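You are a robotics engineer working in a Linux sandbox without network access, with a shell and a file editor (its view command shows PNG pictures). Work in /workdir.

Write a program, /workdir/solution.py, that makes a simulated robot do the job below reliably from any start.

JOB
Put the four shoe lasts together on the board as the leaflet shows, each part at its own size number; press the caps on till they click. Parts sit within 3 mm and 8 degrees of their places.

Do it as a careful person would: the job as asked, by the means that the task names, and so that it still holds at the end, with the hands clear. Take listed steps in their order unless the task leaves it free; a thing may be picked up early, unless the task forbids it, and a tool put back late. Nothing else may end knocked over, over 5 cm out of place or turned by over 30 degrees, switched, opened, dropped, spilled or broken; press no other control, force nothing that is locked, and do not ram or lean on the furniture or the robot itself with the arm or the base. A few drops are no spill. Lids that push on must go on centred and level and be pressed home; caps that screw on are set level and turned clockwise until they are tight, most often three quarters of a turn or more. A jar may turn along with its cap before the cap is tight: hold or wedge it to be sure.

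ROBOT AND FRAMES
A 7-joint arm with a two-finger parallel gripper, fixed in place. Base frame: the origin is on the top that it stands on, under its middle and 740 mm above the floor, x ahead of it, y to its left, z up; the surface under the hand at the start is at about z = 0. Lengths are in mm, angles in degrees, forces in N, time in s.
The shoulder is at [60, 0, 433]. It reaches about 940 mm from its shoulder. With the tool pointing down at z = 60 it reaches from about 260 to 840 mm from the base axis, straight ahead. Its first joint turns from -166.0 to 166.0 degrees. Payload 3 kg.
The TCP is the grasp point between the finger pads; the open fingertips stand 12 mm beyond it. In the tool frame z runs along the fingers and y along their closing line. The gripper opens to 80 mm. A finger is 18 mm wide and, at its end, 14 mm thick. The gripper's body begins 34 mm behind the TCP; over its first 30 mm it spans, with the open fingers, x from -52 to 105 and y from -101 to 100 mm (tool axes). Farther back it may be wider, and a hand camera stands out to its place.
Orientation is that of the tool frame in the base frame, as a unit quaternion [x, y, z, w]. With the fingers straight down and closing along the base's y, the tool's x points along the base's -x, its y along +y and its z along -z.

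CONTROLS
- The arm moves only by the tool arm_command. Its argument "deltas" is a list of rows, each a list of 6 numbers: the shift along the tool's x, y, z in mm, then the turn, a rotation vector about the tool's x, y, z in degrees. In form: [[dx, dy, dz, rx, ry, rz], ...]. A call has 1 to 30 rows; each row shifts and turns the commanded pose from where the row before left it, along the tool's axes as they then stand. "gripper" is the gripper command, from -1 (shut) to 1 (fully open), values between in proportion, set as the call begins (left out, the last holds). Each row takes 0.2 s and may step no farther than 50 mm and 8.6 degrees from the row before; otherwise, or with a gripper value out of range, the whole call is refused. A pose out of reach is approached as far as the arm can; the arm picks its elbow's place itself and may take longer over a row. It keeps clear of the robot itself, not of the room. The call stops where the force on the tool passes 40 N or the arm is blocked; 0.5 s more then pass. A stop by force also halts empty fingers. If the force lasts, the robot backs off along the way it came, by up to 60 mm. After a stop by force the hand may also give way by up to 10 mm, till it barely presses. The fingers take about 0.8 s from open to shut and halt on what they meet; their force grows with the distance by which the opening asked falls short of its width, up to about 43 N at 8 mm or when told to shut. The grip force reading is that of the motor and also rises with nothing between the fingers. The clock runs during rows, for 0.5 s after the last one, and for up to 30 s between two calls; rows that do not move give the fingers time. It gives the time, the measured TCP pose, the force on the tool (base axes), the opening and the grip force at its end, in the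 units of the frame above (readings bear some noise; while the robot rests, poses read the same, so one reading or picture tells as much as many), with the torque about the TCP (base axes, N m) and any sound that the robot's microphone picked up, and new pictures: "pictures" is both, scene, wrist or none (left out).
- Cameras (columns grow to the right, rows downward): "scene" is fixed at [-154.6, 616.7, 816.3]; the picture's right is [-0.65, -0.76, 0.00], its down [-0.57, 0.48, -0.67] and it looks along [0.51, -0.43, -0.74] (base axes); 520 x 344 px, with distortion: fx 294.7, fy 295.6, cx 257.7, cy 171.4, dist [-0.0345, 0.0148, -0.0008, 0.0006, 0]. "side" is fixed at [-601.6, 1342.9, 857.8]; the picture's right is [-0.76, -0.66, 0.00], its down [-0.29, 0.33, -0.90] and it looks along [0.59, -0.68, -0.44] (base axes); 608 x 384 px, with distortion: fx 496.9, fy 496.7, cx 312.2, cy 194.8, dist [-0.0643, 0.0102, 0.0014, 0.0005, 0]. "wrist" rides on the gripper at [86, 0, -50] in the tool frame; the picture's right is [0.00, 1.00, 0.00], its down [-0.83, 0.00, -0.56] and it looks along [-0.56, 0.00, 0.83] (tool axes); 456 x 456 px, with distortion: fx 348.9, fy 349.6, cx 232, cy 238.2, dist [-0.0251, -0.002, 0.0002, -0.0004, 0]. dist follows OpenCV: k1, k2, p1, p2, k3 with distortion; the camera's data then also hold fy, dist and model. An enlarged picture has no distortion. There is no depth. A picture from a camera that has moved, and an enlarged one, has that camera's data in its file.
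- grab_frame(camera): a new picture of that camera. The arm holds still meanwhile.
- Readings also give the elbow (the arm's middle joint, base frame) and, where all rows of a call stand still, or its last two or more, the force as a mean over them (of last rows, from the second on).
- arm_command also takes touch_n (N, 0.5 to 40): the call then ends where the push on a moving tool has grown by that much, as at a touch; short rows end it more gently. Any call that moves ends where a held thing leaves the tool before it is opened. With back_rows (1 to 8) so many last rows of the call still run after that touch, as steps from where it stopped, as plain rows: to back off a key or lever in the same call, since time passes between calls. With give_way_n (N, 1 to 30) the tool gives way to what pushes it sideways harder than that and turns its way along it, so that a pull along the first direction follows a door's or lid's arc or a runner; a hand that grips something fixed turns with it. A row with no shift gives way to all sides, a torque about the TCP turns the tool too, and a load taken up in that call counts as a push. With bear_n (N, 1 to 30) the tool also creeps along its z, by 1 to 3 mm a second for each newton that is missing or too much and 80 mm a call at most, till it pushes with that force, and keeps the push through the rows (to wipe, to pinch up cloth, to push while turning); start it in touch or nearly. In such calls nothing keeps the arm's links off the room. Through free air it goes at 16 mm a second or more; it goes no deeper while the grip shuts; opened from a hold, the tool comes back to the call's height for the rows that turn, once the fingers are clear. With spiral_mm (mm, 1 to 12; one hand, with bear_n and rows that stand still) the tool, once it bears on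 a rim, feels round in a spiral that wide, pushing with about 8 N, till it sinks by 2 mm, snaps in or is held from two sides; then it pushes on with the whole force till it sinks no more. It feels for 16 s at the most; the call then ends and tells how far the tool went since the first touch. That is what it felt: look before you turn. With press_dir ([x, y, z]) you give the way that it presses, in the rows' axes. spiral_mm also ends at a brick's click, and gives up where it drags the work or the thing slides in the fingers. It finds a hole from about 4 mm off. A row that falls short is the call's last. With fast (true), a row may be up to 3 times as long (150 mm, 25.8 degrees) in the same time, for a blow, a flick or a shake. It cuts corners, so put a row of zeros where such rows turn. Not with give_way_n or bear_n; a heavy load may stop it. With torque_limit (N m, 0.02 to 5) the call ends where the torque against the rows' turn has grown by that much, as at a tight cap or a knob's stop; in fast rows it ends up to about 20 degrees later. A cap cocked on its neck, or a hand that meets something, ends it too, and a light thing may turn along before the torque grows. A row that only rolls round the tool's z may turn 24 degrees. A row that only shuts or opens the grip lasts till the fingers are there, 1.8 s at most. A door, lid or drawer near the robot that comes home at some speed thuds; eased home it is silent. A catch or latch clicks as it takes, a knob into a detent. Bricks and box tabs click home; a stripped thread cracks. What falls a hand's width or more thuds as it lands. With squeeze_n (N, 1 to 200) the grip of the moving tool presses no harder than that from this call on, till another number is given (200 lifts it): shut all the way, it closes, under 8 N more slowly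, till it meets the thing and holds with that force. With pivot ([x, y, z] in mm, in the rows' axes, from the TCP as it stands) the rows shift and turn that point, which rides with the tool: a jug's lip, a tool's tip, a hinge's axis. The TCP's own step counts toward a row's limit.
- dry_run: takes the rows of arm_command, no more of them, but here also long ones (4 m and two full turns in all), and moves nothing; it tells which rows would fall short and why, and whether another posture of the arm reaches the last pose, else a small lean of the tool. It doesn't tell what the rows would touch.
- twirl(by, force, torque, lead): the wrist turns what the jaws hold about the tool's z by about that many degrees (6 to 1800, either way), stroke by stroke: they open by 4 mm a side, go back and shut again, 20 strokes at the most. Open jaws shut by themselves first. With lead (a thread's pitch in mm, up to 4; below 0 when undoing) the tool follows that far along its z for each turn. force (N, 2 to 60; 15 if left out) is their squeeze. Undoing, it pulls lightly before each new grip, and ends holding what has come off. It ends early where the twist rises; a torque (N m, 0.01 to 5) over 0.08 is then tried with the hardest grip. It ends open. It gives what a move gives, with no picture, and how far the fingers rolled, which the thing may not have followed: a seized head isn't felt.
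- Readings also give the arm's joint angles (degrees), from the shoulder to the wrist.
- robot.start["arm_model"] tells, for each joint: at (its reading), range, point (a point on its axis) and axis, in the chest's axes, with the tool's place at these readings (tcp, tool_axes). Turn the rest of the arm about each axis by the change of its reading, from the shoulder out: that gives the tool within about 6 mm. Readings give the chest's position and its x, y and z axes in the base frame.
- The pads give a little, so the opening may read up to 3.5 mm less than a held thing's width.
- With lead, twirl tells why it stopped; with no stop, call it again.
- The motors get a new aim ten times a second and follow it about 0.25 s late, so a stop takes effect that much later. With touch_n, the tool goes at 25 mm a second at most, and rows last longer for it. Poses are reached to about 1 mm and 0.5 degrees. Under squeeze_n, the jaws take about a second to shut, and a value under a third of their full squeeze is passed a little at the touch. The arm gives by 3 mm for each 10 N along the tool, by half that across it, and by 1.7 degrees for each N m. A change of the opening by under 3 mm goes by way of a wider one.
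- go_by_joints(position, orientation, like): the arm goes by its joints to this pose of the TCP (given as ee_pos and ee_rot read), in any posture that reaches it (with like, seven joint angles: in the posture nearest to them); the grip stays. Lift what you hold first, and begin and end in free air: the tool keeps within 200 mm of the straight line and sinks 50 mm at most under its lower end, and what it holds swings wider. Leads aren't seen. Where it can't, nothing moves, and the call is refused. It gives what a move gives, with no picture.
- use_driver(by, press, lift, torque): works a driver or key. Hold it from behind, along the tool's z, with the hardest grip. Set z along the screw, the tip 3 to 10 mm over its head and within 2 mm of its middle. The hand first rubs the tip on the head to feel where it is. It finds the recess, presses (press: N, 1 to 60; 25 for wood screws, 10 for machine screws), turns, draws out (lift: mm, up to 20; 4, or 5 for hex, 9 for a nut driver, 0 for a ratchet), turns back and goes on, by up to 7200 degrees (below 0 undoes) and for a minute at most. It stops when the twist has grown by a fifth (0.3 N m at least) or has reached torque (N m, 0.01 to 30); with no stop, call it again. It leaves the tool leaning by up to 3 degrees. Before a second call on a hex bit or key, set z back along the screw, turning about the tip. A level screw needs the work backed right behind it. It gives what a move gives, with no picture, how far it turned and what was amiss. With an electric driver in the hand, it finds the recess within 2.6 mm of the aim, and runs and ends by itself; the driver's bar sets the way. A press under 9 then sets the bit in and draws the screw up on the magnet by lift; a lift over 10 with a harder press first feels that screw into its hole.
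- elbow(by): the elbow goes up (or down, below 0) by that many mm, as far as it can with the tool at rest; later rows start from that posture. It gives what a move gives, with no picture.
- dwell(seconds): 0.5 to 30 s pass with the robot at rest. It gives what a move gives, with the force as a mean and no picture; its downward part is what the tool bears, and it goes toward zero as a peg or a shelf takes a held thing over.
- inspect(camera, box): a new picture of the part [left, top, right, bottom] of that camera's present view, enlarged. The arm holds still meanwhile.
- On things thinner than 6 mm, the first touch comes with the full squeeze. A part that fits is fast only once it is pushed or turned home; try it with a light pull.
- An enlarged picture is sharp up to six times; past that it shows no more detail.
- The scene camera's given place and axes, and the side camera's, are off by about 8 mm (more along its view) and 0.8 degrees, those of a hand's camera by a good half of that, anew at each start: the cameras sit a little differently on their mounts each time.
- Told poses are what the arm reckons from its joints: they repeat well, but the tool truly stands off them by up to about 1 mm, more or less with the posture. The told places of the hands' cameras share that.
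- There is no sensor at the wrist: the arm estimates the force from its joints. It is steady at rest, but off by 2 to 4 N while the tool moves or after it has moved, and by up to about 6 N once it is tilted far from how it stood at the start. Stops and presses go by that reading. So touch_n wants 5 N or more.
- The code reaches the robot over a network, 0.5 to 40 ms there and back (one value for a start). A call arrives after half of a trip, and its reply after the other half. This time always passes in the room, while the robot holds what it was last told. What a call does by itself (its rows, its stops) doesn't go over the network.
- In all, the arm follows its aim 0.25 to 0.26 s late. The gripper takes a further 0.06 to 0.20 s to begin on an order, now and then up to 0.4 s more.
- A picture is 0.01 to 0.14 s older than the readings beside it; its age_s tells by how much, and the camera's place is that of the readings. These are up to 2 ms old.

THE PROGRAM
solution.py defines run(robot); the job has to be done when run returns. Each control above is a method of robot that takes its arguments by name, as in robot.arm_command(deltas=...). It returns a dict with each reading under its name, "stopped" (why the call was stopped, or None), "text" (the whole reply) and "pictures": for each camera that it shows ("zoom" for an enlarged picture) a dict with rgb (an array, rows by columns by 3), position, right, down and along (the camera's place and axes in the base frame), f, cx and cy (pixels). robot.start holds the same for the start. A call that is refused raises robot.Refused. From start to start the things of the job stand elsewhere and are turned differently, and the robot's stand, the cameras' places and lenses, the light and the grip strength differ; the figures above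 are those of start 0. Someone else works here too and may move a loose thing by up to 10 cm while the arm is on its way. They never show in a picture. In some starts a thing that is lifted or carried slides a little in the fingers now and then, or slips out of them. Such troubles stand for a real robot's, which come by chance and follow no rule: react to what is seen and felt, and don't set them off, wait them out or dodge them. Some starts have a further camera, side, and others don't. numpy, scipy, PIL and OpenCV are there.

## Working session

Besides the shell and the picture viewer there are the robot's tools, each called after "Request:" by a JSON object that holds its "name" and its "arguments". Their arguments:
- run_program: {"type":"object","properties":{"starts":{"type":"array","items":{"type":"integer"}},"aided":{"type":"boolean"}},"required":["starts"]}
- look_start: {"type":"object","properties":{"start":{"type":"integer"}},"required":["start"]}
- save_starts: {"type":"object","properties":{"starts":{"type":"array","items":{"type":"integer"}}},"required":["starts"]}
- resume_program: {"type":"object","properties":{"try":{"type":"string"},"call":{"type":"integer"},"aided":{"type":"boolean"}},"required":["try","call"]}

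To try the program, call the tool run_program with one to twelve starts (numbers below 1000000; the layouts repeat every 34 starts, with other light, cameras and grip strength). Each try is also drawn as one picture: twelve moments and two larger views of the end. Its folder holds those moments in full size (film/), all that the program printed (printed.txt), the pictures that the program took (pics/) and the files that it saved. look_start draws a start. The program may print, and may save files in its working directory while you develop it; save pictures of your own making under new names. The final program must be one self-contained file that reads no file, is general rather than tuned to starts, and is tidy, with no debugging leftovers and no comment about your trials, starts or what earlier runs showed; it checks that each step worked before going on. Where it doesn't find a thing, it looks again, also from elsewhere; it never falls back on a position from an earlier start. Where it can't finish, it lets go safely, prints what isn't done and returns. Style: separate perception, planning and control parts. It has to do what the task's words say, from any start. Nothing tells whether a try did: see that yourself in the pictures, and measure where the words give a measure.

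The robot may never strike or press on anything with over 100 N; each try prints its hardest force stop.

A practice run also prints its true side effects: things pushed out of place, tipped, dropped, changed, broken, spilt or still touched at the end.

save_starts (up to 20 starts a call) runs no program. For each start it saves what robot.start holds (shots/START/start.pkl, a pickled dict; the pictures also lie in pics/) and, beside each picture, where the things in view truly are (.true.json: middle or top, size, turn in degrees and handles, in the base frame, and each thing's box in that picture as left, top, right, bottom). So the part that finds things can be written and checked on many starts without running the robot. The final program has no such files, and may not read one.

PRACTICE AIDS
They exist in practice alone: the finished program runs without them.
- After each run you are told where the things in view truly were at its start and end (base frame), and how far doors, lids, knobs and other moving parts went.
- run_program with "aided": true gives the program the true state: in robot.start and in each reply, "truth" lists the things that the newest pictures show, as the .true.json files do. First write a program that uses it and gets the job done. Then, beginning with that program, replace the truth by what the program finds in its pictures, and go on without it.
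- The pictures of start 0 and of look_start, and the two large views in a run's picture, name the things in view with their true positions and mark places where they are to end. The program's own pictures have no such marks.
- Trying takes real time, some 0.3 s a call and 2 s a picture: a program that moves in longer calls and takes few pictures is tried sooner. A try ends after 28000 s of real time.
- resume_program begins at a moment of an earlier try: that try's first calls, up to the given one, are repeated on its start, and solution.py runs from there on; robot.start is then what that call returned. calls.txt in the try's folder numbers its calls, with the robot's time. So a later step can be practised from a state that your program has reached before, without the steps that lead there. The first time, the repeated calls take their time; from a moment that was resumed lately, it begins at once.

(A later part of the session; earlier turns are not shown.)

```bash
cd /workdir && cat dev/m3_ctrl.py
```

```text
# ======================================================================================================================
# Control
# ======================================================================================================================

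IN_HAND = np.array([3.0, 0.5, 3.0, 0.7, 6.0, 0.7])
SURVEY_HEIGHT, CARRY_HEIGHT = 460.0, 105.0
EMPTY = 8.0
ROWS = 30
OUT_OF_REACH = "out of reach"


class Trouble(Exception):
    """A step did not work."""


def grip_command(opening):
    return 2 * min(opening, OPEN) / OPEN - 1


class Arm:
    """Moves, grips and looks. Keeps track of the commanded pose, since the robot takes steps relative to it."""

    def __init__(self, robot):
        self.robot = robot
        self.mount_error, self.gains = np.zeros(6), np.ones(3)
        self._read(robot.start)
        self.aim = self.pose

    def _read(self, reply):
        self.reply = reply
        self.pose = pose(reply["ee_pos"], Rotation.from_quat(reply["ee_rot"]).as_matrix())
        self.opening, self.joints = reply["width"], np.array(reply["joint angles"])
        self.heard = " ".join(row for row in reply["text"].splitlines() if row.startswith("heard"))

    def _rows(self, way):
        return [difference(one, other).tolist() for one, other in itertools.pairwise([self.aim] + way)]

    def reaches(self, way):
        """Ask the robot, in as many rows as it takes at once, since long rows may jump to another posture."""
        count = max(1, ROWS // len(way))
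        steps = [step for ends in itertools.pairwise([self.aim] + way) for step in line(*ends, count)]
        stride = int(np.ceil(len(steps) / ROWS))
        try:
            text = self.robot.dry_run(deltas=self._rows(steps[::-stride][::-1]))["text"]
        except self.robot.Refused:
            return False
        if "every row is in reach" not in text: log(" DRY", self.joints, len(way), way[-1][:3, 3], text[-230:])  #DEV
        return "every row is in reach" in text

    def take_posture(self, goal):
        """Go by the joints, in legs so short that the robot has no cause for a detour. Returns if it got there."""
        for joints in cut_up(self.joints, goal, 40):
            tool = tool_of(joints)
            q0, t0 = self.joints, self.reply["time"]  #DEV
            try:
                self._read(self.robot.go_by_joints(position=tool[:3, 3].tolist(), like=joints.tolist(),
                                                   orientation=Rotation.from_matrix(tool[:3, :3]).as_quat().tolist()))
            except self.robot.Refused:
                log(" REFUSED", self.joints, joints, tool[:3, 3])  #DEV
                return False
            dev_swing(self, q0, t0, joints)  #DEV
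            self.aim = self.pose if self.reply["stopped"] else tool
            if self.reply["stopped"]:
                raise Trouble(f"the arm stopped: {self.reply['stopped']}")
        return True

    def follow(self, way, **options):
        """Go through the poses and settle. Returns why the arm stopped on the way, or None."""
        steps = []
        for one, other in itertools.pairwise([self.aim] + way):
            step = difference(one, other)
            steps += line(one, other, int(max(np.linalg.norm(step[:3]) / 49, np.linalg.norm(step[3:]) / 8.5)) + 1)
        steps.append(steps[-1])
        for first in range(0, len(steps), ROWS):
            part = steps[first:first + ROWS]
            self._read(self.robot.arm_command(deltas=self._rows(part), **options))
            self.aim = part[-1]
            if self.reply["stopped"] or OUT_OF_REACH in self.reply["text"]:
                self.aim = self.pose
                log(" STOP", self.joints.round(), self.reply["ee_pos"], self.reply["contact_force"], self.opening, (self.reply["stopped"] or self.reply["text"][-200:])[:70])  #DEV
                return self.reply["stopped"] or OUT_OF_REACH
        return None

    def move(self, way, **options):
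        stop = self.follow(way, **options)
        if stop:
            raise Trouble(f"the arm stopped: {stop}")

    def withdraw(self, way):
        """Go as far along a way as the arm reaches."""
        stop = self.follow(way)
        if stop not in (None, OUT_OF_REACH):
            raise Trouble(f"the arm stopped: {stop}")

    def grip(self, opening):
        self._read(self.robot.arm_command(deltas=[[0.0] * 6] * 2, gripper=grip_command(opening)))

    def look(self):
        view = View(self.robot.grab_frame(camera="wrist")["pictures"]["wrist"], self.opening)
        view.calibrate(self.mount_error)
        view.balance(self.gains)
        self.aim = self.pose = view.tool
        keep(self, view)  #DEV
        return view


class Job:
    def __init__(self, robot):
        self.arm = Arm(robot)
        self.scene = None
        self.current, self.held, self.in_hand, self.way_back = None, None, None, []

    # ---- Getting about -----------------------------------------------------------------------------------------------

    def surroundings(self):
        """The obstacles, the opening and the load for a move through free air."""
        load = (self.in_hand, self.held.shape.box) if self.held else None
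        return Obstacles(self.scene, without=[self.held], margin=10.0), self.arm.opening, load

    def relax(self):
        """Undo the swing of elbow and wrist that the arm gathers in long moves and in tight places."""
        arm = self.arm
        for _ in range(2):
            if abs(arm.joints[2]) < 35 and abs(arm.joints[4]) < 50:
                return
            log(" relax", arm.joints, arm.pose[:3, 3])  #DEV
            goal = next(relaxed_postures(arm.joints, *self.surroundings()), None)
            if goal is None or not arm.take_posture(goal):
                roomy = around_shoulder(bearing_of(arm.pose), 360, max(arm.pose[2, 3], 200))
                way = next(free_swings(arm.joints, pose(roomy[:3, 3], arm.pose[:3, :3]), *self.surroundings()), None)
                log(" relax by way of", way and way[-1][:3, 3])  #DEV
                arm.withdraw(way or [arm.pose])

    def can_follow(self, way):
        obstacles = Obstacles(self.scene, without=[self.held], margin=0.0)
        if not wrist_clears(self.arm.joints, way, obstacles): log(" WRIST no", way[-1][:3, 3], np.array([obstacles.wrist_room(q) for q in postures_along(self.arm.joints, way)]).round().astype(int))  #DEV
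        return wrist_clears(self.arm.joints, way, obstacles) and self.arm.reaches(way)

    def swing_to(self, way):
        """Go to the first pose of a way if the arm can follow the rest from there. Returns whether it did."""
        self.relax()
        for swing in free_swings(self.arm.joints, way[0], *self.surroundings()):
            if self.can_follow(swing + way[1:]):
                self.arm.move(swing)
                return len(way) == 1 or self.can_follow(way[1:])
        return False

    def fold_to(self, way):
        """The same by the joints, for a way that needs a posture into which the arm doesn't swing by itself."""
        self.relax()
        goal = next(entry_postures(self.arm.joints, way, *self.surroundings()), None)
        log(" fold", self.arm.joints, goal, way[-1][:3, 3])  #DEV
        if goal is None or not self.arm.take_posture(goal) or not self.can_follow(way):
            return False
        self.arm.move(way[:1])
        return self.can_follow(way[1:])

    def first_in_reach(self, options, way_of, most=8):
        """Go to the start of the way of the first option that the arm can follow. Returns that option, or None."""
        options, again = itertools.tee(options)
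        for go_to, option in itertools.chain(zip([self.swing_to] * most, options), zip([self.fold_to] * 3, again)):
            if go_to(way_of(option)):
                return option
        return None

    def looks_at(self, point, distance, sides, leeway=40):
        """Pictures of a point from those of these sides that the camera can get to; side 0 is the robot's."""
        if self.arm.opening < OPEN - 5:
            self.arm.grip(OPEN)
        for side in sides:
            yaws = heading(point - SHOULDER) + side + np.array(sorted(range(-leeway, leeway + 1, 20), key=abs))
            tools = itertools.islice(viewpoints(point, distance, yaws, Obstacles(self.scene, margin=25.0)), 6)
            if any(self.swing_to([tool]) for tool in tools):
                yield self.arm.look()

    # ---- Finding things ----------------------------------------------------------------------------------------------

    def survey(self):
        """Sweep the table from high up, find the board and the leaflet, and calibrate the camera on the board."""
        arm = self.arm
        arm.withdraw([shift(z=SURVEY_HEIGHT - arm.pose[2, 3]) @ arm.pose])
        side = 1 if arm.joints[0] < 0 else -1
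        views = []
        for pitch, bearings in ((-20, np.linspace(-102, 102, 7)), (-5, np.linspace(85, -85, 6))):
            for bearing in side * bearings:
                tool = around_shoulder(bearing, 385, SURVEY_HEIGHT) @ pointing_down(0, pitch)
                arm.withdraw(next(swings(arm.pose, tool, (twist_of(arm.pose, -arm.joints[6]), 0))))
                views.append(arm.look())
            arm.gains = grey_gains(views)
            for view in views:
                view.balance(arm.gains)
            board = rough_board(views)
            if board is not None:
                break
        else:
            raise Trouble("the board was not found")
        board, arm.mount_error, _ = fit_board_and_mount(views, board, arm.mount_error)
        leaflet = find_leaflet(views, board)
        self.scene = Scene(board, leaflet, find_wall(views, leaflet))
        self.scene.find_parts(views, 0.55)
        middle = carry(board, [10.0, 0.0, 0.0])
        front = heading(-board[:3, 0]) - heading(middle - SHOULDER)
        views += self.looks_at(middle, 310, front + np.array([0, 90, 180]), leeway=20)
        board, arm.mount_error, agreeing = fit_board_and_mount(views, board, arm.mount_error)
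        log("mount", arm.mount_error, agreeing, len(views), board[:2, 3], heading(board[:, 0]))  #DEV
        if agreeing < 600:
            raise Trouble("the outlines on the board were not recognised")
        leaflet = find_leaflet(views, board)
        self.scene = Scene(board, leaflet, find_wall(views, leaflet))
        self.scene.find_parts(views, 0.55)
        self.scene.note_table(self.scene.known())
        self.scene.find_caps(views)
        log("missing", [str(t) for t in self.scene.missing()])  #DEV

    def search(self, thing):
        """Look for a missing thing, and examine from three sides whatever might be it."""
        places, thing.last_seen, examined = search_places(thing.last_seen), None, []
        thing.failures += 0.25
        for point, side in places:
            for view in self.looks_at(point, 380, [side], leeway=160):
                self.scene.update(view)
                leads = sorted(self.scene.leads(view, thing), key=lambda lead: np.linalg.norm(lead - point))
                log("search", thing, point, thing.pose is not None, np.array(leads).ravel())  #DEV
                for lead in leads:
                    if thing.pose is None and sum(np.linalg.norm(lead - other) < 40 for other in examined) < 2:
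                        sides = 30 * len(examined) + np.array([0, 110, -100, 180, 55, -50])
                        self.scene.identify([view, *itertools.islice(self.looks_at(lead, 290, sides), 3)], lead)
                        examined.append(lead)
            if thing.pose is not None:
                thing.placed = is_at_place(self.scene, thing)
                return
        thing.failures += ATTEMPTS / 2
        raise Trouble("it was not found")

    def confirm(self, thing, views=()):
        """Check that the thing is at its place, from further sides if these pictures leave a doubt."""
        scene, heel, seen = self.scene, self.scene.thing(HEEL, thing.size), False
        for view in itertools.chain(views, self.looks_at(thing.centre, 240, (0, 90, -90))):
            if thing is not heel:
                scene.follow(view, heel)
            seen = scene.follow(view, thing)
            thing.placed = seen and is_at_place(scene, thing)
            log(" confirm", thing, thing.placed, difference(goal_of(scene, thing), thing.pose), np.linalg.norm(thing.centre - carry(goal_of(scene, thing), thing.shape.centre)))  #DEV
            if thing.placed:
                return
        if not (seen and is_in_dovetail(scene, thing)):
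            thing.lose(upset=True)
        raise Trouble("it does not sit at its place")

    # ---- Taking and letting go ---------------------------------------------------------------------------------------

    def reach_for(self, thing, fitting):
        """Go to the stand-off of the best grasp that the arm reaches. Returns that grasp, or None."""
        grasps = pick_plans(self.scene, thing, fitting)
        return self.first_in_reach(grasps, lambda grasp: approach(grasp.at(thing.pose))[::2])

    def check_before_taking(self, thing, grasp):
        """See from the stand-off that the thing still lies as it did, and that the way to it is free."""
        scene, planned, view = self.scene, thing.pose, self.arm.look()
        scene.update(view)
        if thing.pose is not None and thing.kind == CAP and not thing.upright:
            thing.pose = scene.right_way_round([view], thing, thing.pose)
        if thing.pose is None or np.abs(difference(planned, thing.pose)).max() > 12:
            raise Trouble("it is no longer where it was")
        match = scene.match([view], thing, thing.pose)
        log(" hover", difference(planned, thing.pose), match.support, match.in_sight, self.arm.joints)  #DEV
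        thing.tried.append(grasp.tool)
        if match.in_sight > 0.3 and match.support < (0.5 if thing.kind == CAP else 0.62):
            thing.lose(upset=True)
            raise Trouble("it does not lie as it seemed to")
        if approach_cost(grasp.at(thing.pose), grasp.opening, Obstacles(scene, without=[thing]), slack=4.5) == np.inf:
            raise Trouble("something is in the way")

    def check_before_closing(self, thing):
        """See that the thing lies between the open fingers. The view of a cap is often too flat to tell."""
        match = self.scene.match([self.arm.look()], thing, thing.pose, reaches=(4, 2, 1.5))
        log(" at grasp", difference(thing.pose, match.pose), match.support, match.in_sight)  #DEV
        if match.in_sight < 0.3:
            return
        if match.support > 0.3 and np.abs(difference(thing.pose, match.pose)).max() < (3 if thing.kind == CAP else 6):
            thing.pose = match.pose
        elif thing.kind != CAP and thing.failures < ATTEMPTS / 3:
            raise Trouble("it is not between the fingers")

    def close_on(self, thing, grasp):
        """From the stand-off, go in and close the fingers on the thing."""
        arm = self.arm
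        log("take", thing, thing.pose[:3, 3], "tilt", tilt_of(thing.pose), "cost", grasp.cost, "lean", 180 - tilt_of(grasp.at(thing.pose)), "t", arm.reply["time"])  #DEV
< truncated lines 291-314 >
... arm.grip(0.0)
        push = self.first_in_reach(shoves(self.scene, thing), lambda ends: approach(ends[0])[::2] + line(*ends, 3))
        if push:
            start, end = push
            log("shove", thing, start[:3, 3], end[:3, 3], "lean", 180 - tilt_of(start), "t", arm.reply["time"])  #DEV
            thing.tried.append(inverse(thing.pose) @ start)
            arm.move([start @ shift(z=-60)])
            arm.move([start], touch_n=12)
            arm.follow([end], touch_n=20)
            thing.lose(upset=True, near=thing.centre + arm.pose[:3, 3] - start[:3, 3])
            arm.withdraw([backed_off(arm.pose)])
        return bool(push)

    def measure_load(self, view):
        """Measure how the held thing sits in the fingers. Returns whether it was recognised."""
        thing, tool = self.held, view.tool
        slack = IN_HAND * (0.5 if thing.kind == CAP else 1)
        slides = itertools.product((0, 6, -6), (0, 6, 12, -6), (0, 12, -12, 24, -24))
        best = Match(tool @ self.in_hand)
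        for x, z, pitch in sorted(slides, key=lambda slide: np.linalg.norm(np.multiply(slide, [1.2, 1, 0.5]))):
            start = tool @ shift(x, 0, z + FINGERTIP) @ turn(y=pitch) @ shift(z=-FINGERTIP) @ self.in_hand
            match = self.scene.match([view], thing, start, slack=slack, axes=tool[:3, :3], reaches=(5, 2.5, 1.5, 1.5))
            if match.support > best.support + 0.1 and match.in_sight > (0.25 if x or z or pitch else 0.12):
                best = match
            if best.support > (0.55 if thing.kind == CAP else 0.8):
                break
        log(" in hand", difference(tool @ self.in_hand, best.pose), best.support, best.in_sight, self.arm.opening)  #DEV
        if best.support > 0.45:
            thing.pose, self.in_hand = best.pose, inverse(tool) @ best.pose
        return best.support > 0.45

    def check_load(self, goal):
        """Take a picture, and see in it that the held thing can still be brought to its goal. Returns the picture."""
        view, obstacles = self.arm.look(), Obstacles(self.scene, without=[self.held], margin=0.0)
        if not self.measure_load(view) or approach_cost(self.holding(goal), view.opening + 10, obstacles) == np.inf:
            raise Trouble("it has shifted in the fingers")
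        return view

    def holding(self, frame):
        """The tool pose that brings the held thing to this pose."""
        return frame @ inverse(self.in_hand)

    def load_error(self, frame):
        return difference(frame, self.arm.pose @ self.in_hand)

    def bring_over(self, goals, opening, via=()):
        """Carry the held thing to above the first of the goals that is in reach via these poses. Returns that goal."""
        obstacles = Obstacles(self.scene, without=[self.held], margin=0.0)

        def descent(goal):
            frames = [*via, goal]
            high = shift(z=max(goal[2, 3] + 45.0, CARRY_HEIGHT) - frames[0][2, 3]) @ frames[0]
            return [self.holding(frame) for frame in (high, *frames)]

        free = (goal for goal in goals if approach_cost(self.holding(goal), opening, obstacles, slack=1.0) < np.inf)
        reached = self.first_in_reach(free, descent, most=40)
        if reached is None:
            self.held.tried += 3 * self.held.tried[-1:]  # this speaks strongly against the grasp
            raise Trouble("no place for it is in reach")
        return reached

    def release(self, frame, play=12.0):
        """Open, and back out from the thing that now has this pose."""
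        self.held.pose, self.held = frame, None
        self.arm.grip(self.arm.opening + play)
        self.arm.withdraw([backed_off(self.arm.pose)])

    def set_down(self):
        """Put the held thing on a free spot of the table, as nearly upright as the hand allows."""
        arm, thing = self.arm, self.held
        self.measure_load(arm.look())
        spots, best = free_spots(self.scene, thing), landings(thing.shape, self.in_hand, arm.opening + 20)
        goals = (spot @ landing for _, landing in itertools.islice(best, 0, 60, 12) for spot in spots)
        goal = self.bring_over(goals, arm.opening + 20)
        log(" set down", thing, goal[:3, 3], heading(goal[:, 0]), "tilt", tilt_of(goal), "lean", 180 - tilt_of(self.holding(goal)))  #DEV
        arm.move([self.holding(shift(z=22) @ goal)])
        arm.follow([self.holding(shift(z=-2) @ goal)], touch_n=10)
        thing.pose = goal
        self.let_go()

    def let_go(self):
        """Open wide and back out from a thing that may tip over."""
        thing, self.held = self.held, None
        thing.lose(upset=True)
        self.arm.grip(self.arm.opening + 20)
        self.arm.follow([backed_off(self.arm.pose)])

    # ---- The three steps of the leaflet ------------------------------------------------------------------------------

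    def fit_heel(self, heel):
        """Lower the heel over its peg."""
        arm, scene = self.arm, self.scene
        hover = shift(z=PEG_BOX[1, 2] + 8)
        goal = self.bring_over([goal_of(scene, heel)], arm.opening + 10)
        self.check_load(goal)
        for offset in ((0, 0), (0, 0), (1.2, 0), (-1.2, 0), (0, 1.2), (0, -1.2)):
            arm.move([self.holding(goal @ hover)])
            view = self.check_load(goal)
            board = board_in_view(view, scene.board, view.clutter(scene.known()))
            log(" board", difference(scene.board, board), arm.joints)  #DEV
            goal = board @ shift(y=LANE_Y[heel.size])
            arm.move([self.holding(goal @ shift(*offset, -4) @ hover)])
            arm.follow([self.holding(goal @ shift(*offset, -0.7))], touch_n=12)
            self.check_load(goal)
            log(" seated", self.load_error(goal), arm.reply["contact_force"])  #DEV
            if self.load_error(goal)[2] < 6:
                return self.seat(goal)
            arm.move([shift(z=hover[2, 3] - self.load_error(goal)[2]) @ arm.pose])
        raise Trouble("it does not go on its peg")

    def fit_forepart(self, forepart):
        """Slide the forepart's tenon down the dovetail of its heel."""
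        arm, scene = self.arm, self.scene
        heel, goal = scene.thing(HEEL, forepart.size), goal_of(scene, forepart) @ DOVETAIL_PLAY
        way = dovetail_way(forepart, goal)
        self.bring_over([goal], arm.opening + 10, via=way)
        self.check_load(goal)
        for offset in ((0.5, 0), (1.5, 0), (2.3, 0), (1.0, 0.9), (1.0, -0.9), (-0.5, 0), (3.1, 0)):
            arm.move([self.holding(way[0])])
            if not scene.follow(self.check_load(goal), heel):
                heel.lose(upset=True)
                raise Trouble("its heel is not seen on the peg")
            goal, joint = goal_of(scene, forepart) @ DOVETAIL_PLAY, heel.pose @ DOVETAIL_PLAY
            way = dovetail_way(forepart, joint @ shift(*offset))
            self.way_back = way[::-1]
            if self.enter(way, goal) and self.slide_down(joint @ shift(z=joint_height(forepart.size) - 25), goal):
                self.way_back = []
                return self.seat(goal)
            self.back_out()
        raise Trouble("it does not go into the dovetail")

    def enter(self, way, goal):
        """Bring a forepart's tenon into the dovetail, in steps that let the arm settle. Returns whether it went in."""
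        for frame in way[1:-1]:
            self.arm.move([self.holding(frame)])
            self.arm.look()
        self.arm.follow([self.holding(way[-1])], touch_n=10)
        self.check_load(goal)
        log(" entry", self.load_error(way[-1]), self.arm.reply["contact_force"], "askew", difference(goal, way[-1]))  #DEV
        return self.load_error(way[-1])[2] < 2

    def back_out(self):
        """Take the held thing back along the way by which it came, from the height that it has got to."""
        height, way, self.way_back = (self.arm.pose @ self.in_hand)[2, 3], self.way_back, []
        if way := [self.holding(frame) for frame in way if frame[2, 3] > height - 1]:
            self.arm.move(way)

    def slide_down(self, halfway, goal):
        """Lower a forepart in the dovetail, and rock it where it binds. Returns whether it got most of the way."""
        for rock in (-2.5, 2.5, 0.0):
            self.arm.follow([self.holding(halfway), self.holding(goal @ shift(z=5))], touch_n=15)
            if self.load_error(goal)[2] < 15:
                return True
            self.check_load(goal)
            log(" binds", self.load_error(goal))  #DEV
            halfway = goal @ shift(z=self.load_error(goal)[2] + 3) @ turn(y=rock)
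        return False

    def straighten(self, forepart, grasp):
        """From the stand-off, bring a forepart that sits askew in its dovetail to its place without drawing it out."""
        self.scene.follow(self.arm.look(), self.scene.thing(HEEL, forepart.size))
        log("straighten", forepart, difference(goal_of(self.scene, forepart), forepart.pose))  #DEV
        self.close_on(forepart, grasp)
        self.seat(goal_of(self.scene, forepart) @ DOVETAIL_PLAY)

    def seat(self, goal):
        """Lower the held part the rest of its way, let go, and check that it is at its place."""
        part = self.held
        for touch in (12, 20):
            self.arm.follow([self.holding(goal @ shift(z=-0.5))], touch_n=touch)
            log(" down", self.load_error(goal), self.arm.reply["contact_force"])  #DEV
            if self.load_error(goal)[2] < 2:
                break
        self.release(goal)
        self.confirm(part, [self.arm.look()])

    def fit_cap(self, cap):
        """Press the cap on its pin till it clicks."""
        arm, scene = self.arm, self.scene
        hover = shift(z=PIN_HEIGHT + 22)
        goal = self.bring_over(goals_for(scene, cap, inverse(self.in_hand)), arm.opening + 10)
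        for depth in (9, 12, 14):
            arm.move([self.holding(goal @ hover)])
            seat = scene.match([self.check_load(goal)], Thing(SEAT, cap.size), goal, reaches=(5, 3, 1.5, 1))
            log(" seat", difference(goal, seat.pose), seat.support, seat.in_sight)  #DEV
            goal = seat.pose if seat.support > 0.5 else goal
            arm.move([self.holding(goal @ shift(z=PIN_HEIGHT + 3))])
            arm.follow([self.holding(goal @ shift(z=-depth))], touch_n=32)
            log(" pressed", self.load_error(goal), arm.reply["contact_force"], arm.heard)  #DEV
            if "snap" in arm.heard or "click" in arm.heard:
                arm.follow([self.holding(goal)])
                self.release(goal)
                return self.confirm(cap, [arm.look()])
        raise Trouble("it does not click")

    # ---- The whole job -----------------------------------------------------------------------------------------------

    def assemble(self, thing, grasp):
        """From the stand-off, bring a thing to its place."""
        if is_in_dovetail(self.scene, thing) and thing.failures < ATTEMPTS / 3:
            return self.straighten(thing, grasp)
        self.take(thing, grasp)
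        return {HEEL: self.fit_heel, FOREPART: self.fit_forepart, CAP: self.fit_cap}[thing.kind](thing)

    def advance(self, due):
        """Assemble one of the things that are due or, if none is ready for that, make one ready."""
        scene = self.scene
        for self.current in scene.missing():
            if self.current.last_seen is not None:
                return self.search(self.current)
        wanted = [thing for thing in scene.strays() if thing.failures < ATTEMPTS / 2][:1] or due
        for self.current in wanted:
            grasp = self.current in due and self.current.pose is not None and self.reach_for(self.current, fitting=True)
            if grasp:
                return self.assemble(self.current, grasp)
        thing = self.current = wanted[0]
        thing.failures += 1
        if thing.pose is None:
            return self.search(thing)
        if thing.failures > ATTEMPTS / 3 and self.shove(thing):
            return
        for loose in itertools.chain([thing], blockers(scene, thing)):
            grasp = self.reach_for(loose, fitting=False)
            if grasp:
                self.take(loose, grasp)
                return self.set_down()
        if not self.shove(thing):
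            thing.failures += ATTEMPTS / 6
            thing.lose(upset=True)
            raise Trouble("the hand does not get at it")

    def recover(self):
        """Get to a state with empty fingers in free air, and see what lies below."""
        arm = self.arm
        for _ in range(3):
            with suppress(Trouble):
                if self.held and arm.opening > EMPTY:
                    self.back_out()
                    arm.withdraw([shift(z=max(0.0, CARRY_HEIGHT - (arm.pose @ self.in_hand)[2, 3])) @ arm.pose])
                    self.set_down()
        if self.held and arm.opening > EMPTY:
            arm.follow([shift(z=-arm.pose[2, 3]) @ arm.pose], touch_n=10)
            self.held.pose = arm.pose @ self.in_hand
            self.let_go()
        elif self.held:
            if self.held.failures < ATTEMPTS / 6:
                self.held.tried.pop()  # one slip does not yet speak against a grasp
            self.held.lose(upset=True, near=arm.pose[:3, 3] * [1, 1, 0])
            self.held = None
        elif arm.reply["gripper_force"] > 5:
            arm.grip(max(arm.opening, 30) + 10)
        arm.follow([arm.pose @ shift(z=min(0.0, arm.pose[2, 3] - 135))])
        self.scene.update(arm.look())

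    def attempt(self, action, *arguments):
        try:
            action(*arguments)
        except Trouble as trouble:
            print(f"{self.current}: {trouble}")
            log(f"TROUBLE {self.current}: {trouble}")  #DEV
            self.current.failures += 1
            self.recover()

    def inspect(self):
        """Look at each last once more. Returns whether all that was assembled is still at its place."""
        placed = [thing for thing in self.scene.things if thing.placed]
        for size in SIZES:
            views = list(self.looks_at(carry(self.scene.lane(size), [0.0, 0.0, 30.0]), 260, [0], leeway=160))
            for self.current in (thing for thing in placed if thing.size == size):
                if self.current.kind == HEEL or self.scene.thing(HEEL, size).placed:
                    self.attempt(self.confirm, self.current, views)
        return all(thing.placed for thing in placed)

    def work(self):
        self.survey()
        for _ in range(3):
            while due := things_due(self.scene):
                self.attempt(self.advance, due)
            if self.inspect():
                break


def run(robot):
    job = Job(robot)
    try:
        job.work()
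    except Trouble as trouble:
        print(trouble)
    finally:  #DEV
        dump(job)  #DEV
    left = [str(thing) for thing in job.scene.things if not thing.placed] if job.scene else ["everything"]
    print("Not done: " + ", ".join(left) if left else "All four lasts are together.")
```

```bash
cd /workdir && cat dev/mont.py && P=runs/036_start3422/pics && python dev/mont.py /tmp/m1.png 4 $P/318_wrist.png $P/325_wrist.png $P/330_wrist.png $P/333_wrist.png $P/339_wrist.png $P/343_wrist.png $P/346_wrist.png $P/350_wrist.png $P/353_wrist.png $P/357_wrist.png $P/361_wrist.png $P/365_wrist.png && sed -n 305,370p runs/036_start3422/calls.txt | tr '\n' ';'
```

```text
import sys, cv2, numpy as np
def mont(files,out,cols=3,size=None):
    ims=[cv2.imread(f) if isinstance(f,str) else f for f in files]
    h,w=ims[0].shape[:2]
    if size: w,h=size,int(size*h/w)
    ims=[cv2.resize(i,(w,h),interpolation=cv2.INTER_CUBIC if i.shape[1]<w else cv2.INTER_AREA) for i in ims]
    for f,i in zip(files,ims):
        if isinstance(f,str): cv2.putText(i,f.split('/')[-1][:-4],(3,14),0,0.5,(0,255,255),1)
    while len(ims)%cols: ims.append(np.zeros_like(ims[0]))
    cv2.imwrite(out,np.vstack([np.hstack(ims[i:i+cols]) for i in range(0,len(ims),cols)]))
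if __name__=='__main__':
    mont(sys.argv[3:],sys.argv[1],int(sys.argv[2]))
305 364.0 s arm_command;306 364.1 s dry_run;307 365.6 s arm_command;308 365.6 s grab_frame;309 365.7 s dry_run;310 367.8 s arm_command;311 367.8 s grab_frame;312 367.9 s dry_run;313 369.7 s arm_command;314 369.7 s grab_frame;315 369.8 s dry_run;316 371.1 s arm_command;317 371.1 s grab_frame;318 376.2 s dry_run;319 382.1 s arm_command;320 382.1 s dry_run;321 382.1 s grab_frame;322 383.1 s arm_command;323 384.2 s arm_command;324 387.8 s arm_command;325 387.8 s grab_frame;326 389.5 s arm_command;327 391.1 s arm_command;328 391.1 s grab_frame;329 391.5 s dry_run;330 398.0 s arm_command;331 400.7 s arm_command;332 400.8 s dry_run;333 401.9 s arm_command;334 403.6 s arm_command;335 404.8 s arm_command;336 406.1 s arm_command;337 407.6 s arm_command;338 409.1 s go_by_joints;339 410.5 s go_by_joints;340 410.6 s dry_run;341 413.7 s arm_command;342 413.7 s grab_frame;343 413.8 s dry_run;344 415.1 s arm_command;345 415.1 s grab_frame;346 415.2 s dry_run;347 418.7 s arm_command;348 418.7 s grab_frame;349 418.8 s dry_run;350 425.0 s arm_command;351 425.0 s grab_frame;352 433.1 s arm_command;353 434.5 s arm_command;354 435.4 s arm_command;355 435.4 s grab_frame;356 436.8 s arm_command;357 436.9 s dry_run;358 440.8 s arm_command;359 440.8 s grab_frame;360 440.9 s dry_run;361 442.6 s arm_command;362 442.6 s grab_frame;363 442.7 s dry_run;364 444.4 s arm_command;365 444.5 s grab_frame;366 444.6 s dry_run;367 445.9 s arm_command;368 445.9 s grab_frame;369 446.7 s dry_run;370 449.4 s arm_command;
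```

View /tmp/m1.png

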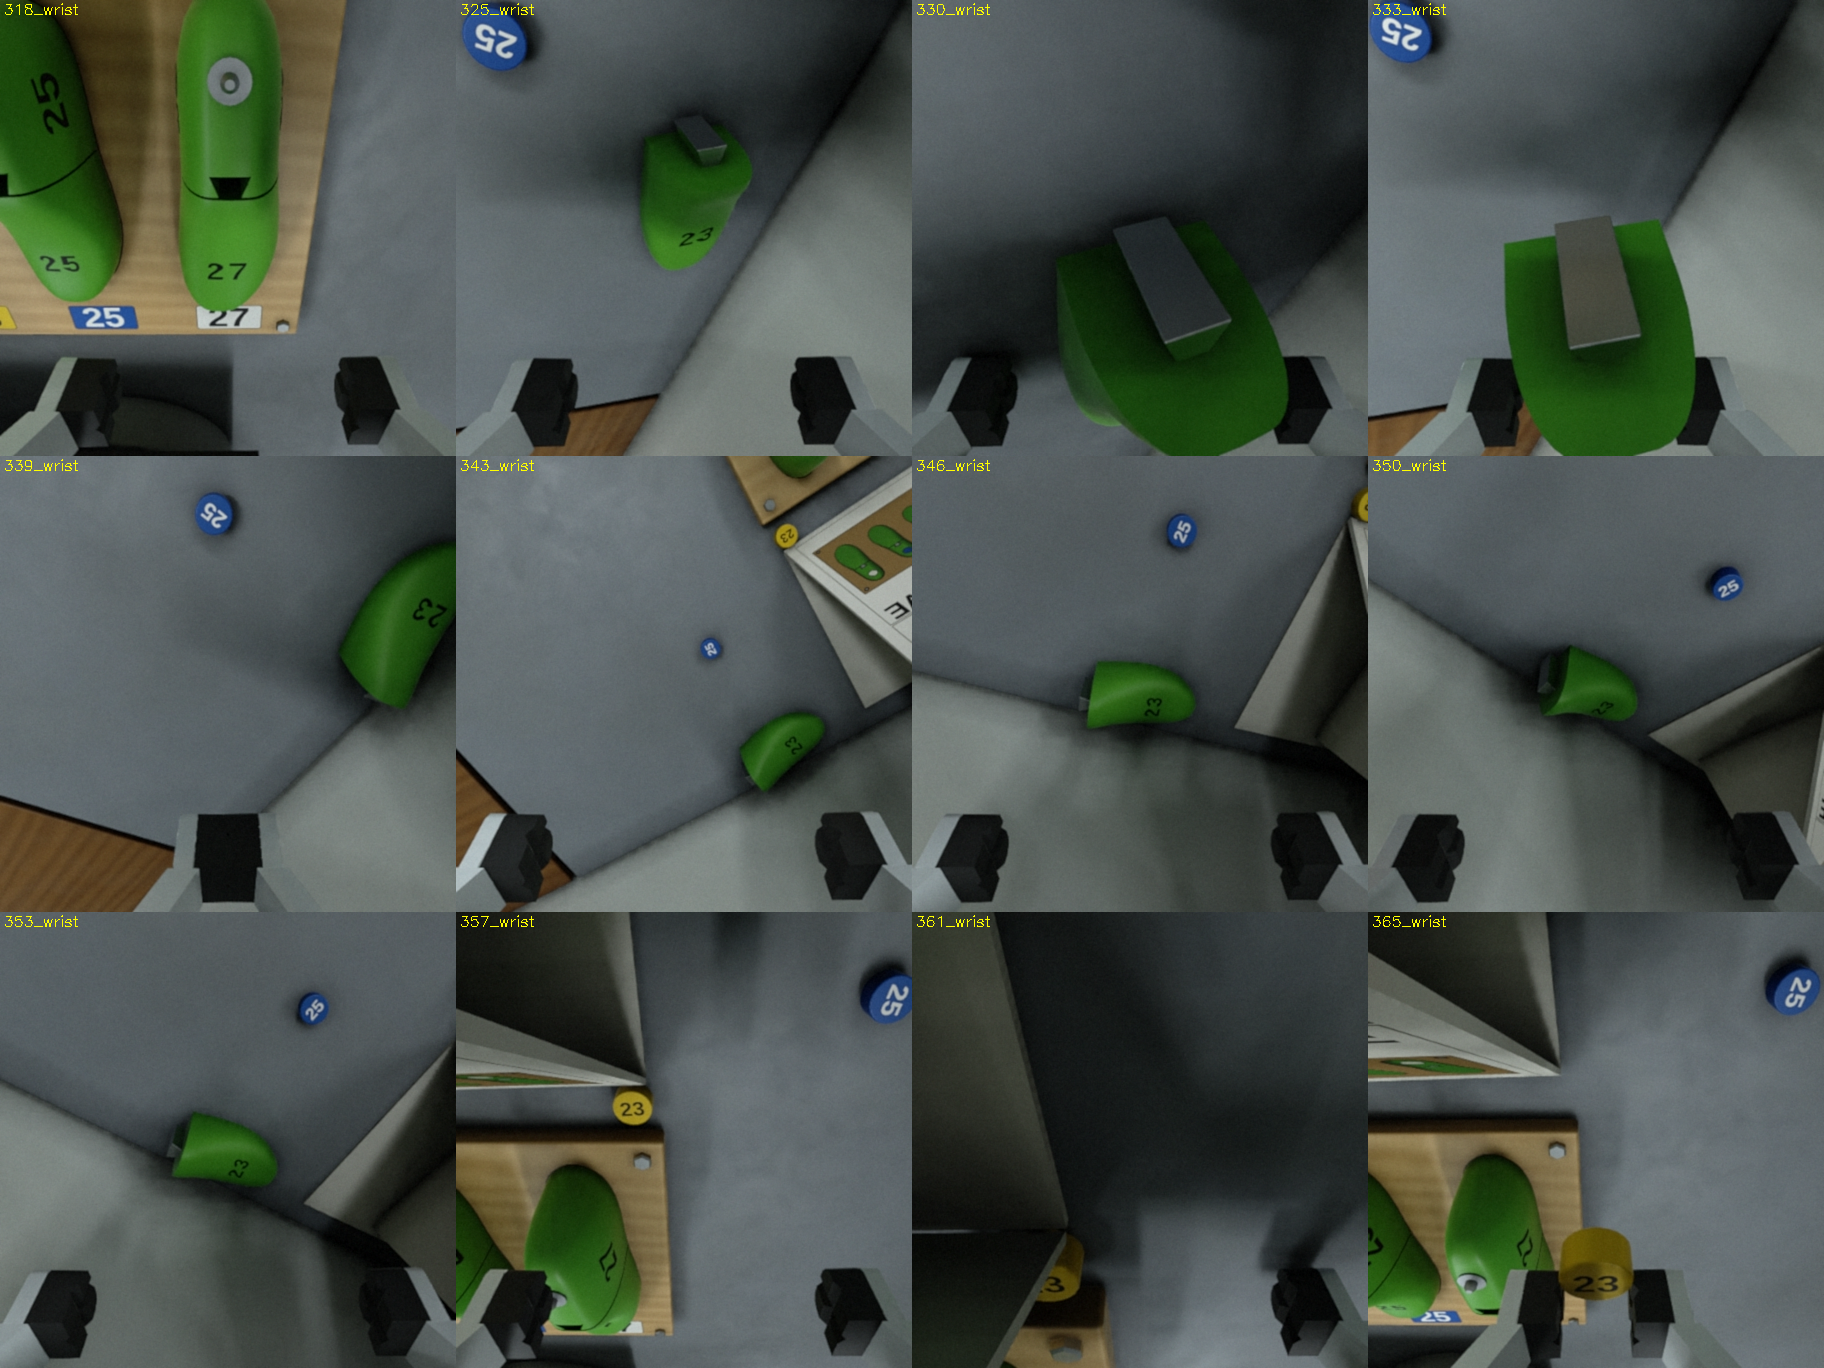

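```bash
cd /workdir && cat dev/m0_head.py; sed -n 286,318p dev/m3_ctrl.py
```

```text
"""Put four shoe lasts together on their board: heels on the pegs, foreparts down the dovetails, caps on the pins.

The file has four parts: geometry, perception, planning and control.
Lengths are in mm, angles in degrees, and poses are 4 x 4 matrices in the base frame unless named otherwise.
"""
import heapq
import itertools
from contextlib import suppress
from dataclasses import dataclass, field
from functools import lru_cache, reduce

import cv2
import numpy as np
from scipy import ndimage
from scipy.interpolate import PchipInterpolator
from scipy.optimize import least_squares, linear_sum_assignment
from scipy.spatial import ConvexHull, KDTree
from scipy.spatial.transform import Rotation

# ======================================================================================================================
# Geometry
#
# The frame of a last lies in its sole, in the middle of the joint, with x toward the toe. The board's frame is that of
# a last in the middle of the board. The frame of a cap lies in the middle of its open end.
# ======================================================================================================================

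HEEL, FOREPART, CAP, SEAT = "heel", "forepart", "cap", "seat"
SIZES = (21, 23, 25, 27)
LANE_Y = {21: -138.0, 23: -46.0, 25: 46.0, 27: 138.0}
BOARD_TOP = 14.0
BOARD_BOX = np.array([[-87.0, -189.0, -BOARD_TOP], [147.0, 189.0, 0.0]])
PEG_BOX = np.array([[-8.0, -4.0, 0.0], [8.0, 4.0, 20.0]])
LABEL_BOX = np.array([[115.0, -25.0, 0.0], [142.0, 25.0, 0.0]])
BOLT_BOX, BOLTS = np.array([[-6.0, -6.0, 0.0], [6.0, 6.0, 4.0]]), [(x, y) for x in (-75, 135) for y in (-177, 177)]
TENON_BOX = np.array([[-9.0, -7.0, 4.0], [0.0, 7.0, 42.0]])
SLOT_BOX = np.array([[-9.5, -8.0, -1.0], [0.5, 8.0, 65.0]])
CAP_RADIUS, CAP_HEIGHT, SEAT_RADIUS, PIN_HEIGHT = 10.0, 11.0, 7.0, 5.0
PIN_BOX = np.array([[-SEAT_RADIUS, -SEAT_RADIUS, -3.0], [SEAT_RADIUS, SEAT_RADIUS, PIN_HEIGHT]])
LEAFLET_WIDTH, LEAFLET_HEIGHT, LEAFLET_LEAN, LEAFLET_DEPTH = 420.0, 265.0, 150.0, 193.0
SHOULDER = np.array([60.0, 0.0, 433.0])
UPPER_ARM, FOREARM, ELBOW_OFFSET, WRIST_OFFSET, HAND_LENGTH = 316.0, 384.0, 82.5, 88.0, 207.0
JOINT_RANGE = np.array([[-164, 164], [-99, 99], [-164, 164], [6, 174], [-164, 164], [-33, 179], [-209, 119]], float)
STAND_BOX = np.array([[-200.0, -135.0, 69.0], [147.0, 216.0, 101.0]])
POST_BOX = np.array([[-190.0, 145.0, 100.0], [-140.0, 195.0, 800.0]])
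TRUNK_BOX, TRUNK_RADIUS = np.array([[0.0, -60.0, 100.0], [120.0, 60.0, 480.0]]), 72.0

# The profile of the smallest last from heel (0) to toe (1). Each section is the upper half of a superellipse.
JOINT = 0.4
PROFILE = np.array([
    # along, width, middle, top, sole, exponent
    [0.00, 0.100, 0.00, 31.3, 0.00, 2.60],
    [0.01, 0.243, 0.00, 40.7, 0.00, 2.60],
    [0.03, 0.421, 0.00, 48.1, 0.00, 2.60],
    [0.06, 0.559, 0.00, 52.8, 0.00, 2.60],
    [0.10, 0.654, 0.00, 54.6, 0.00, 2.60],
    [0.15, 0.722, 0.00, 54.9, 0.00, 2.60],
    [0.20, 0.752, 0.00, 54.6, 0.00, 2.60],
    [0.25, 0.766, 0.00, 54.3, 0.00, 2.62],
    [0.30, 0.774, 0.00, 53.6, 0.00, 2.66],
    [0.35, 0.782, 0.00, 52.5, 0.00, 2.75],
    [0.40, 0.797, 0.00, 51.0, 0.00, 2.87],
    [0.45, 0.829, 0.00, 47.5, 0.00, 3.00],
    [0.50, 0.871, 0.00, 41.6, 0.00, 3.12],
    [0.55, 0.914, -0.07, 36.4, 0.00, 3.20],
    [0.60, 0.949, -0.30, 32.1, 0.00, 3.20],
    [0.65, 0.979, -0.66, 28.1, 0.00, 3.20],
    [0.70, 0.991, -1.10, 25.1, 0.00, 3.20],
    [0.75, 0.978, -1.75, 22.7, 0.00, 3.20],
    [0.80, 0.939, -2.50, 20.9, 0.00, 3.20],
    [0.85, 0.877, -3.38, 19.5, 0.20, 3.20],
    [0.90, 0.762, -4.30, 18.1, 1.56, 3.20],
    [0.94, 0.616, -5.28, 16.5, 3.62, 3.20],
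    [0.97, 0.454, -6.10, 14.7, 5.19, 3.20],
    [0.99, 0.266, -6.60, 11.5, 6.38, 3.20],
    [1.00, 0.100, -6.80, 9.0, 8.00, 3.20]])


def pose(position=(0.0, 0.0, 0.0), rotation=None):
    matrix = np.eye(4)
    matrix[:3, 3] = position
    if rotation is not None:
        matrix[:3, :3] = rotation
    return matrix


def shift(x=0.0, y=0.0, z=0.0):
    return pose((x, y, z))


def turn(x=0.0, y=0.0, z=0.0):
    """The pose that turns by this rotation vector."""
    return pose(rotation=Rotation.from_rotvec([x, y, z], degrees=True).as_matrix())


def inverse(frame):
    return pose(-frame[:3, :3].T @ frame[:3, 3], frame[:3, :3].T)


def carry(frame, points):
    """Points given in a frame, as seen from outside it."""
    return np.asarray(points, float) @ frame[:3, :3].T + frame[:3, 3]


def difference(first, second):
    """Shift and rotation vector that lead from the first pose to the second, in the first one's axes."""
    step = inverse(first) @ second
    return np.r_[step[:3, 3], Rotation.from_matrix(step[:3, :3]).as_rotvec(degrees=True)]


def stepped(frame, step):
    return frame @ shift(*step[:3]) @ turn(*step[3:])


def heading(vector):
    return np.degrees(np.arctan2(vector[1], vector[0]))


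def tilt_of(frame):
    return np.degrees(np.arccos(np.clip(frame[2, 2], -1, 1)))


def levelling(down):
    """The shortest turn that brings this direction straight down."""
    axis = np.cross(down, [0, 0, -1.0])
    return turn(*unit(axis + [1e-9, 0, 0]) * np.degrees(np.arctan2(np.linalg.norm(axis), -down[2])))


def wrapped(angle):
    return (angle + 180.0) % 360.0 - 180.0


def unit(vectors):
    return vectors / (np.linalg.norm(vectors, axis=-1, keepdims=True) + 1e-12)


def circle(count):
    angle = np.linspace(0, 2 * np.pi, count, endpoint=False)
    return np.c_[np.cos(angle), np.sin(angle), 0 * angle]


def corners(box):
    return np.array(list(itertools.product(*np.transpose(box))))


def box_points(box, spacing):
    counts = np.ceil(np.ptp(box, axis=0) / spacing).astype(int) + 1
    return np.array(list(itertools.product(*(np.linspace(*ends, n) for ends, n in zip(box.T, counts)))))


def box_distance(points, box):
    """Signed distance of points from a box that is given by its lowest and highest corner."""
    outside = np.maximum(box[0] - points, points - box[1])
    return np.linalg.norm(np.maximum(outside, 0.0), axis=-1) + np.minimum(outside.max(axis=-1), 0.0)


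def last_length(size):
    return size * 20.0 / 3.0


def last_width(size):
    return 50.1 + 1.5 * (size - 21)


def joint_height(size):
    return 51.0 + 1.45 * (size - 21)


def peg_x(size):
    return -0.24 * last_length(size)


def seat_on_heel(size):
    """The disc on which the cap sits."""
    return shift(peg_x(size), 0, 55.4 + 1.5 * (size - 21))


def last_profile(size, along):
    """x, half width, middle line, top, sole and the section's exponent at these shares of a last's length."""
    width, middle, top, sole, exponent = PchipInterpolator(PROFILE[:, 0], PROFILE[:, 1:])(along).T
    rise = joint_height(size) / joint_height(21)
    return (along - JOINT) * last_length(size), width * last_width(size) / 2, middle, top * rise, sole * rise, exponent


class Shape:
    """A body lofted through convex rings, with boxes where fittings hide its surface."""

    def __init__(self, rings, fittings=()):
        self.rings, self.fittings = rings, fittings
        self.points = np.vstack([rings[::2, ::3].reshape(-1, 3), rings[-1, ::3]] + [corners(box) for box in fittings])
        self.box = np.array([self.points.min(axis=0), self.points.max(axis=0)])
        self.centre = (rings.min(axis=(0, 1)) + rings.max(axis=(0, 1))) / 2
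        ends = np.broadcast_to(rings[[0, -1]].mean(axis=1, keepdims=True), (2,) + rings.shape[1:])
        lids = [ends + share * (rings[[0, -1]] - ends) for share in (0.2, 0.5, 0.8)]
        self.skin = np.vstack([np.concatenate([rings] + lids).reshape(-1, 3)] + [corners(box) for box in fittings])
        hull = ConvexHull(np.concatenate([rings[:-1:2], rings[-1:]])[:, ::2].reshape(-1, 3))
        wedges = hull.points[hull.simplices] - self.centre
        self.hull, self.planes = hull.points[hull.vertices], hull.equations
        self.mass = self.centre + np.average(wedges.sum(axis=1) / 4, axis=0, weights=np.abs(np.linalg.det(wedges)))
        grid = np.concatenate([ends[:1], rings, ends[1:]])
        beside = np.roll(grid, -1, axis=1)
        faces = unit(np.cross(beside[:-1] - grid[1:], beside[1:] - grid[:-1]))
        self.edges = np.concatenate([(grid + beside)[1:-1], (grid[:-1] + grid[1:])[1:-1]]).reshape(-1, 3) / 2
        self.one_side = np.concatenate([faces[:-1], faces[1:-1]]).reshape(-1, 3)
        self.other_side = np.concatenate([faces[1:], np.roll(faces, 1, axis=1)[1:-1]]).reshape(-1, 3)

    def gaps(self, points):
        """About how far these points lie outside the body."""
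        return (points @ self.planes[:, :3].T + self.planes[:, 3]).max(axis=1)

    def contour(self, eye):
        """Points where the surface turns away from the eye, and its normals there."""
        rays = self.edges - eye
        one, other = (rays * self.one_side).sum(1), (rays * self.other_side).sum(1)
        found = one * other < 0
        share = (one[found] / (one - other)[found])[:, None]
        return self.edges[found], unit((1 - share) * self.one_side[found] + share * self.other_side[found])


@lru_cache(maxsize=None)
def shape_of(kind, size):
    if kind in (CAP, SEAT):
        radius, levels = (CAP_RADIUS, np.linspace(0, CAP_HEIGHT, 7)) if kind == CAP else (SEAT_RADIUS, (-1.0, 0.0))
        return Shape(np.array([radius * circle(48) + [0, 0, z] for z in levels]))
    if kind == HEEL:
        along = np.r_[0, 0.005, 0.01, 0.02, 0.03, 0.045, np.linspace(0.06, JOINT, 18)]
        fittings = (carry(seat_on_heel(size), PIN_BOX),)
    else:
        along = np.r_[np.linspace(JOINT, 0.94, 28), 0.955, 0.97, 0.98, 0.99, 0.995, 1]
        fittings = (TENON_BOX,)
    x, half, middle, top, sole, exponent = (column[:, None] for column in last_profile(size, along))
    angle = np.linspace(0, np.pi, 41)
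    radius = (np.abs(np.cos(angle)) ** exponent + np.abs(np.sin(angle)) ** exponent) ** (-1 / exponent)
    across = np.hstack([radius * np.cos(angle), np.linspace(-1, 1, 18)[1:-1] + 0 * x])
    up = np.hstack([radius * np.sin(angle), np.zeros(16) + 0 * x])
    return Shape(np.stack([x + 0 * up, middle + half * across, sole + (top - sole) * up], axis=-1), fittings)


@dataclass(eq=False)
class Thing:
    """A part or a cap. Its pose is None while it is missing; one that is upset may have toppled."""
    kind: str
    size: int
    pose: np.ndarray = None
    last_seen: np.ndarray = None
    upset: bool = False
    placed: bool = False
    failures: float = 0.0
    tried: list = field(default_factory=list)

    @property
    def shape(self):
        return shape_of(self.kind, self.size)

    @property
    def centre(self):
        return carry(self.pose, self.shape.centre)

    @property
    def upright(self):
        return tilt_of(self.pose) < 7

    def lose(self, upset, near=None):
        self.last_seen = self.centre if near is None else near
        self.pose, self.upset, self.placed = None, upset, False

    def __str__(self):
        return f"{self.kind} {self.size}"


def finger_boxes(opening):
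    """The two fingers in the tool frame: for each the tip and the shank."""
    half = opening / 2
    left = [np.array([[-9.0, half, -8.0], [9.0, half + 14, 12.0]]),
            np.array([[-10.5, half, -34.0], [10.5, half + 25, -8.0]])]
    return left + [np.sort(box * [1, -1, 1], axis=0) for box in left]


def arm_frames(joints):
    """Poses of the forearm's end, of the link that bears the hand, and of the tool."""
    q1, q2, q3, q4, q5, q6, q7 = joints
    elbow = shift(*SHOULDER) @ turn(z=q1) @ turn(y=q2) @ turn(z=q3) @ shift(ELBOW_OFFSET, 0, UPPER_ARM) @ turn(y=q4)
    forearm = elbow @ shift(-ELBOW_OFFSET, 0, FOREARM) @ turn(z=q5)
    wrist = forearm @ turn(y=q6) @ shift(-WRIST_OFFSET, 0, HAND_LENGTH)
    return forearm, wrist, wrist @ turn(z=q7)


def tool_of(joints):
    return arm_frames(joints)[-1]


def angle_about(axis, first, second):
    return np.arctan2((np.cross(first, second) * axis).sum(axis=-1), (first * second).sum(axis=-1))


def postures(tool):
    """Joint angles that give this pose: two rows for each angle of the last joint, with NaN where there are none."""
    q7 = np.tile(np.radians(np.arange(*JOINT_RANGE[6], 1.5)), 2)[:, None]
    branch = np.repeat([1, -1], len(q7) // 2)[:, None]
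    along, inward = tool[:3, 2], np.cos(q7) * tool[:3, 0] - np.sin(q7) * tool[:3, 1]
    reach = tool[:3, 3] - HAND_LENGTH * along + WRIST_OFFSET * inward - SHOULDER
    upper, lower = np.hypot(UPPER_ARM, ELBOW_OFFSET), np.hypot(FOREARM, ELBOW_OFFSET)
    with np.errstate(invalid="ignore"):
        q4 = np.arccos(((reach ** 2).sum(axis=1, keepdims=True) - upper ** 2 - lower ** 2) / (2 * upper * lower))
        q4 += np.arctan2(ELBOW_OFFSET, UPPER_ARM) + np.arctan2(ELBOW_OFFSET, FOREARM)
        ahead = UPPER_ARM * np.cos(q4) + ELBOW_OFFSET * np.sin(q4) + FOREARM
        aside = ELBOW_OFFSET * (np.cos(q4) - 1) - UPPER_ARM * np.sin(q4)
        down, out = reach @ along[:, None], -(reach * inward).sum(axis=1, keepdims=True)
        q6 = np.arctan2(out, down) - branch * np.arccos(ahead / np.hypot(out, down))
    forearm = np.cos(q6) * along - np.sin(q6) * inward
    normal = (reach - ahead * forearm) / aside
    hinge, upper_arm = np.cross(forearm, normal), np.cos(q4) * forearm - np.sin(q4) * normal
    forward = np.sign(np.cross(upper_arm, hinge)[:, 2])
    q1 = np.arctan2(forward * upper_arm[:, 1], forward * upper_arm[:, 0])
    q2 = forward * np.arccos(np.clip(upper_arm[:, 2], -1, 1))
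    q3 = angle_about(upper_arm, np.c_[-np.sin(q1), np.cos(q1), 0 * q1], hinge)
    q5 = angle_about(forearm, hinge, np.cross(along, inward))
    middle = JOINT_RANGE.mean(axis=1)
    return middle + wrapped(np.degrees(np.c_[q1, q2, q3, q4, q5, q6, q7]) - middle)

    def close_on(self, thing, grasp):
        """From the stand-off, go in and close the fingers on the thing."""
        arm = self.arm
        log("take", thing, thing.pose[:3, 3], "tilt", tilt_of(thing.pose), "cost", grasp.cost, "lean", 180 - tilt_of(grasp.at(thing.pose)), "t", arm.reply["time"])  #DEV
        self.check_before_taking(thing, grasp)
        tool = grasp.at(thing.pose)
        arm.grip(grasp.opening)
        arm.move([backed_off(tool), tool @ shift(z=-70)])
        arm.move([tool], touch_n=12)
        self.check_before_closing(thing)
        in_hand = inverse(grasp.tool)
        in_hand[[0, 2], 3] = (inverse(arm.pose) @ thing.pose)[[0, 2], 3]
        arm.grip(0.0)
        log(" width", arm.opening, grasp.width, arm.reply["gripper_force"])  #DEV
        if arm.opening < EMPTY or abs(arm.opening - grasp.width) > 12:
            raise Trouble("the fingers did not close on it")
        self.held, self.in_hand, self.way_back = thing, in_hand, []
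        self.scene.note_table([thing])

    def take(self, thing, grasp):
        """From the stand-off, grip the thing and lift it."""
        self.close_on(thing, grasp)
        self.arm.withdraw(lift(thing, grasp.at(thing.pose), grasp.width, Obstacles(self.scene, without=[thing])))

    def shove(self, thing):
        """Push a thing out of a tight place with the shut fingers. Returns whether there was a way to."""
        arm = self.arm
        arm.grip(0.0)
        push = self.first_in_reach(shoves(self.scene, thing), lambda ends: approach(ends[0])[::2] + line(*ends, 3))
        if push:
            start, end = push
            log("shove", thing, start[:3, 3], end[:3, 3], "lean", 180 - tilt_of(start), "t", arm.reply["time"])  #DEV
```

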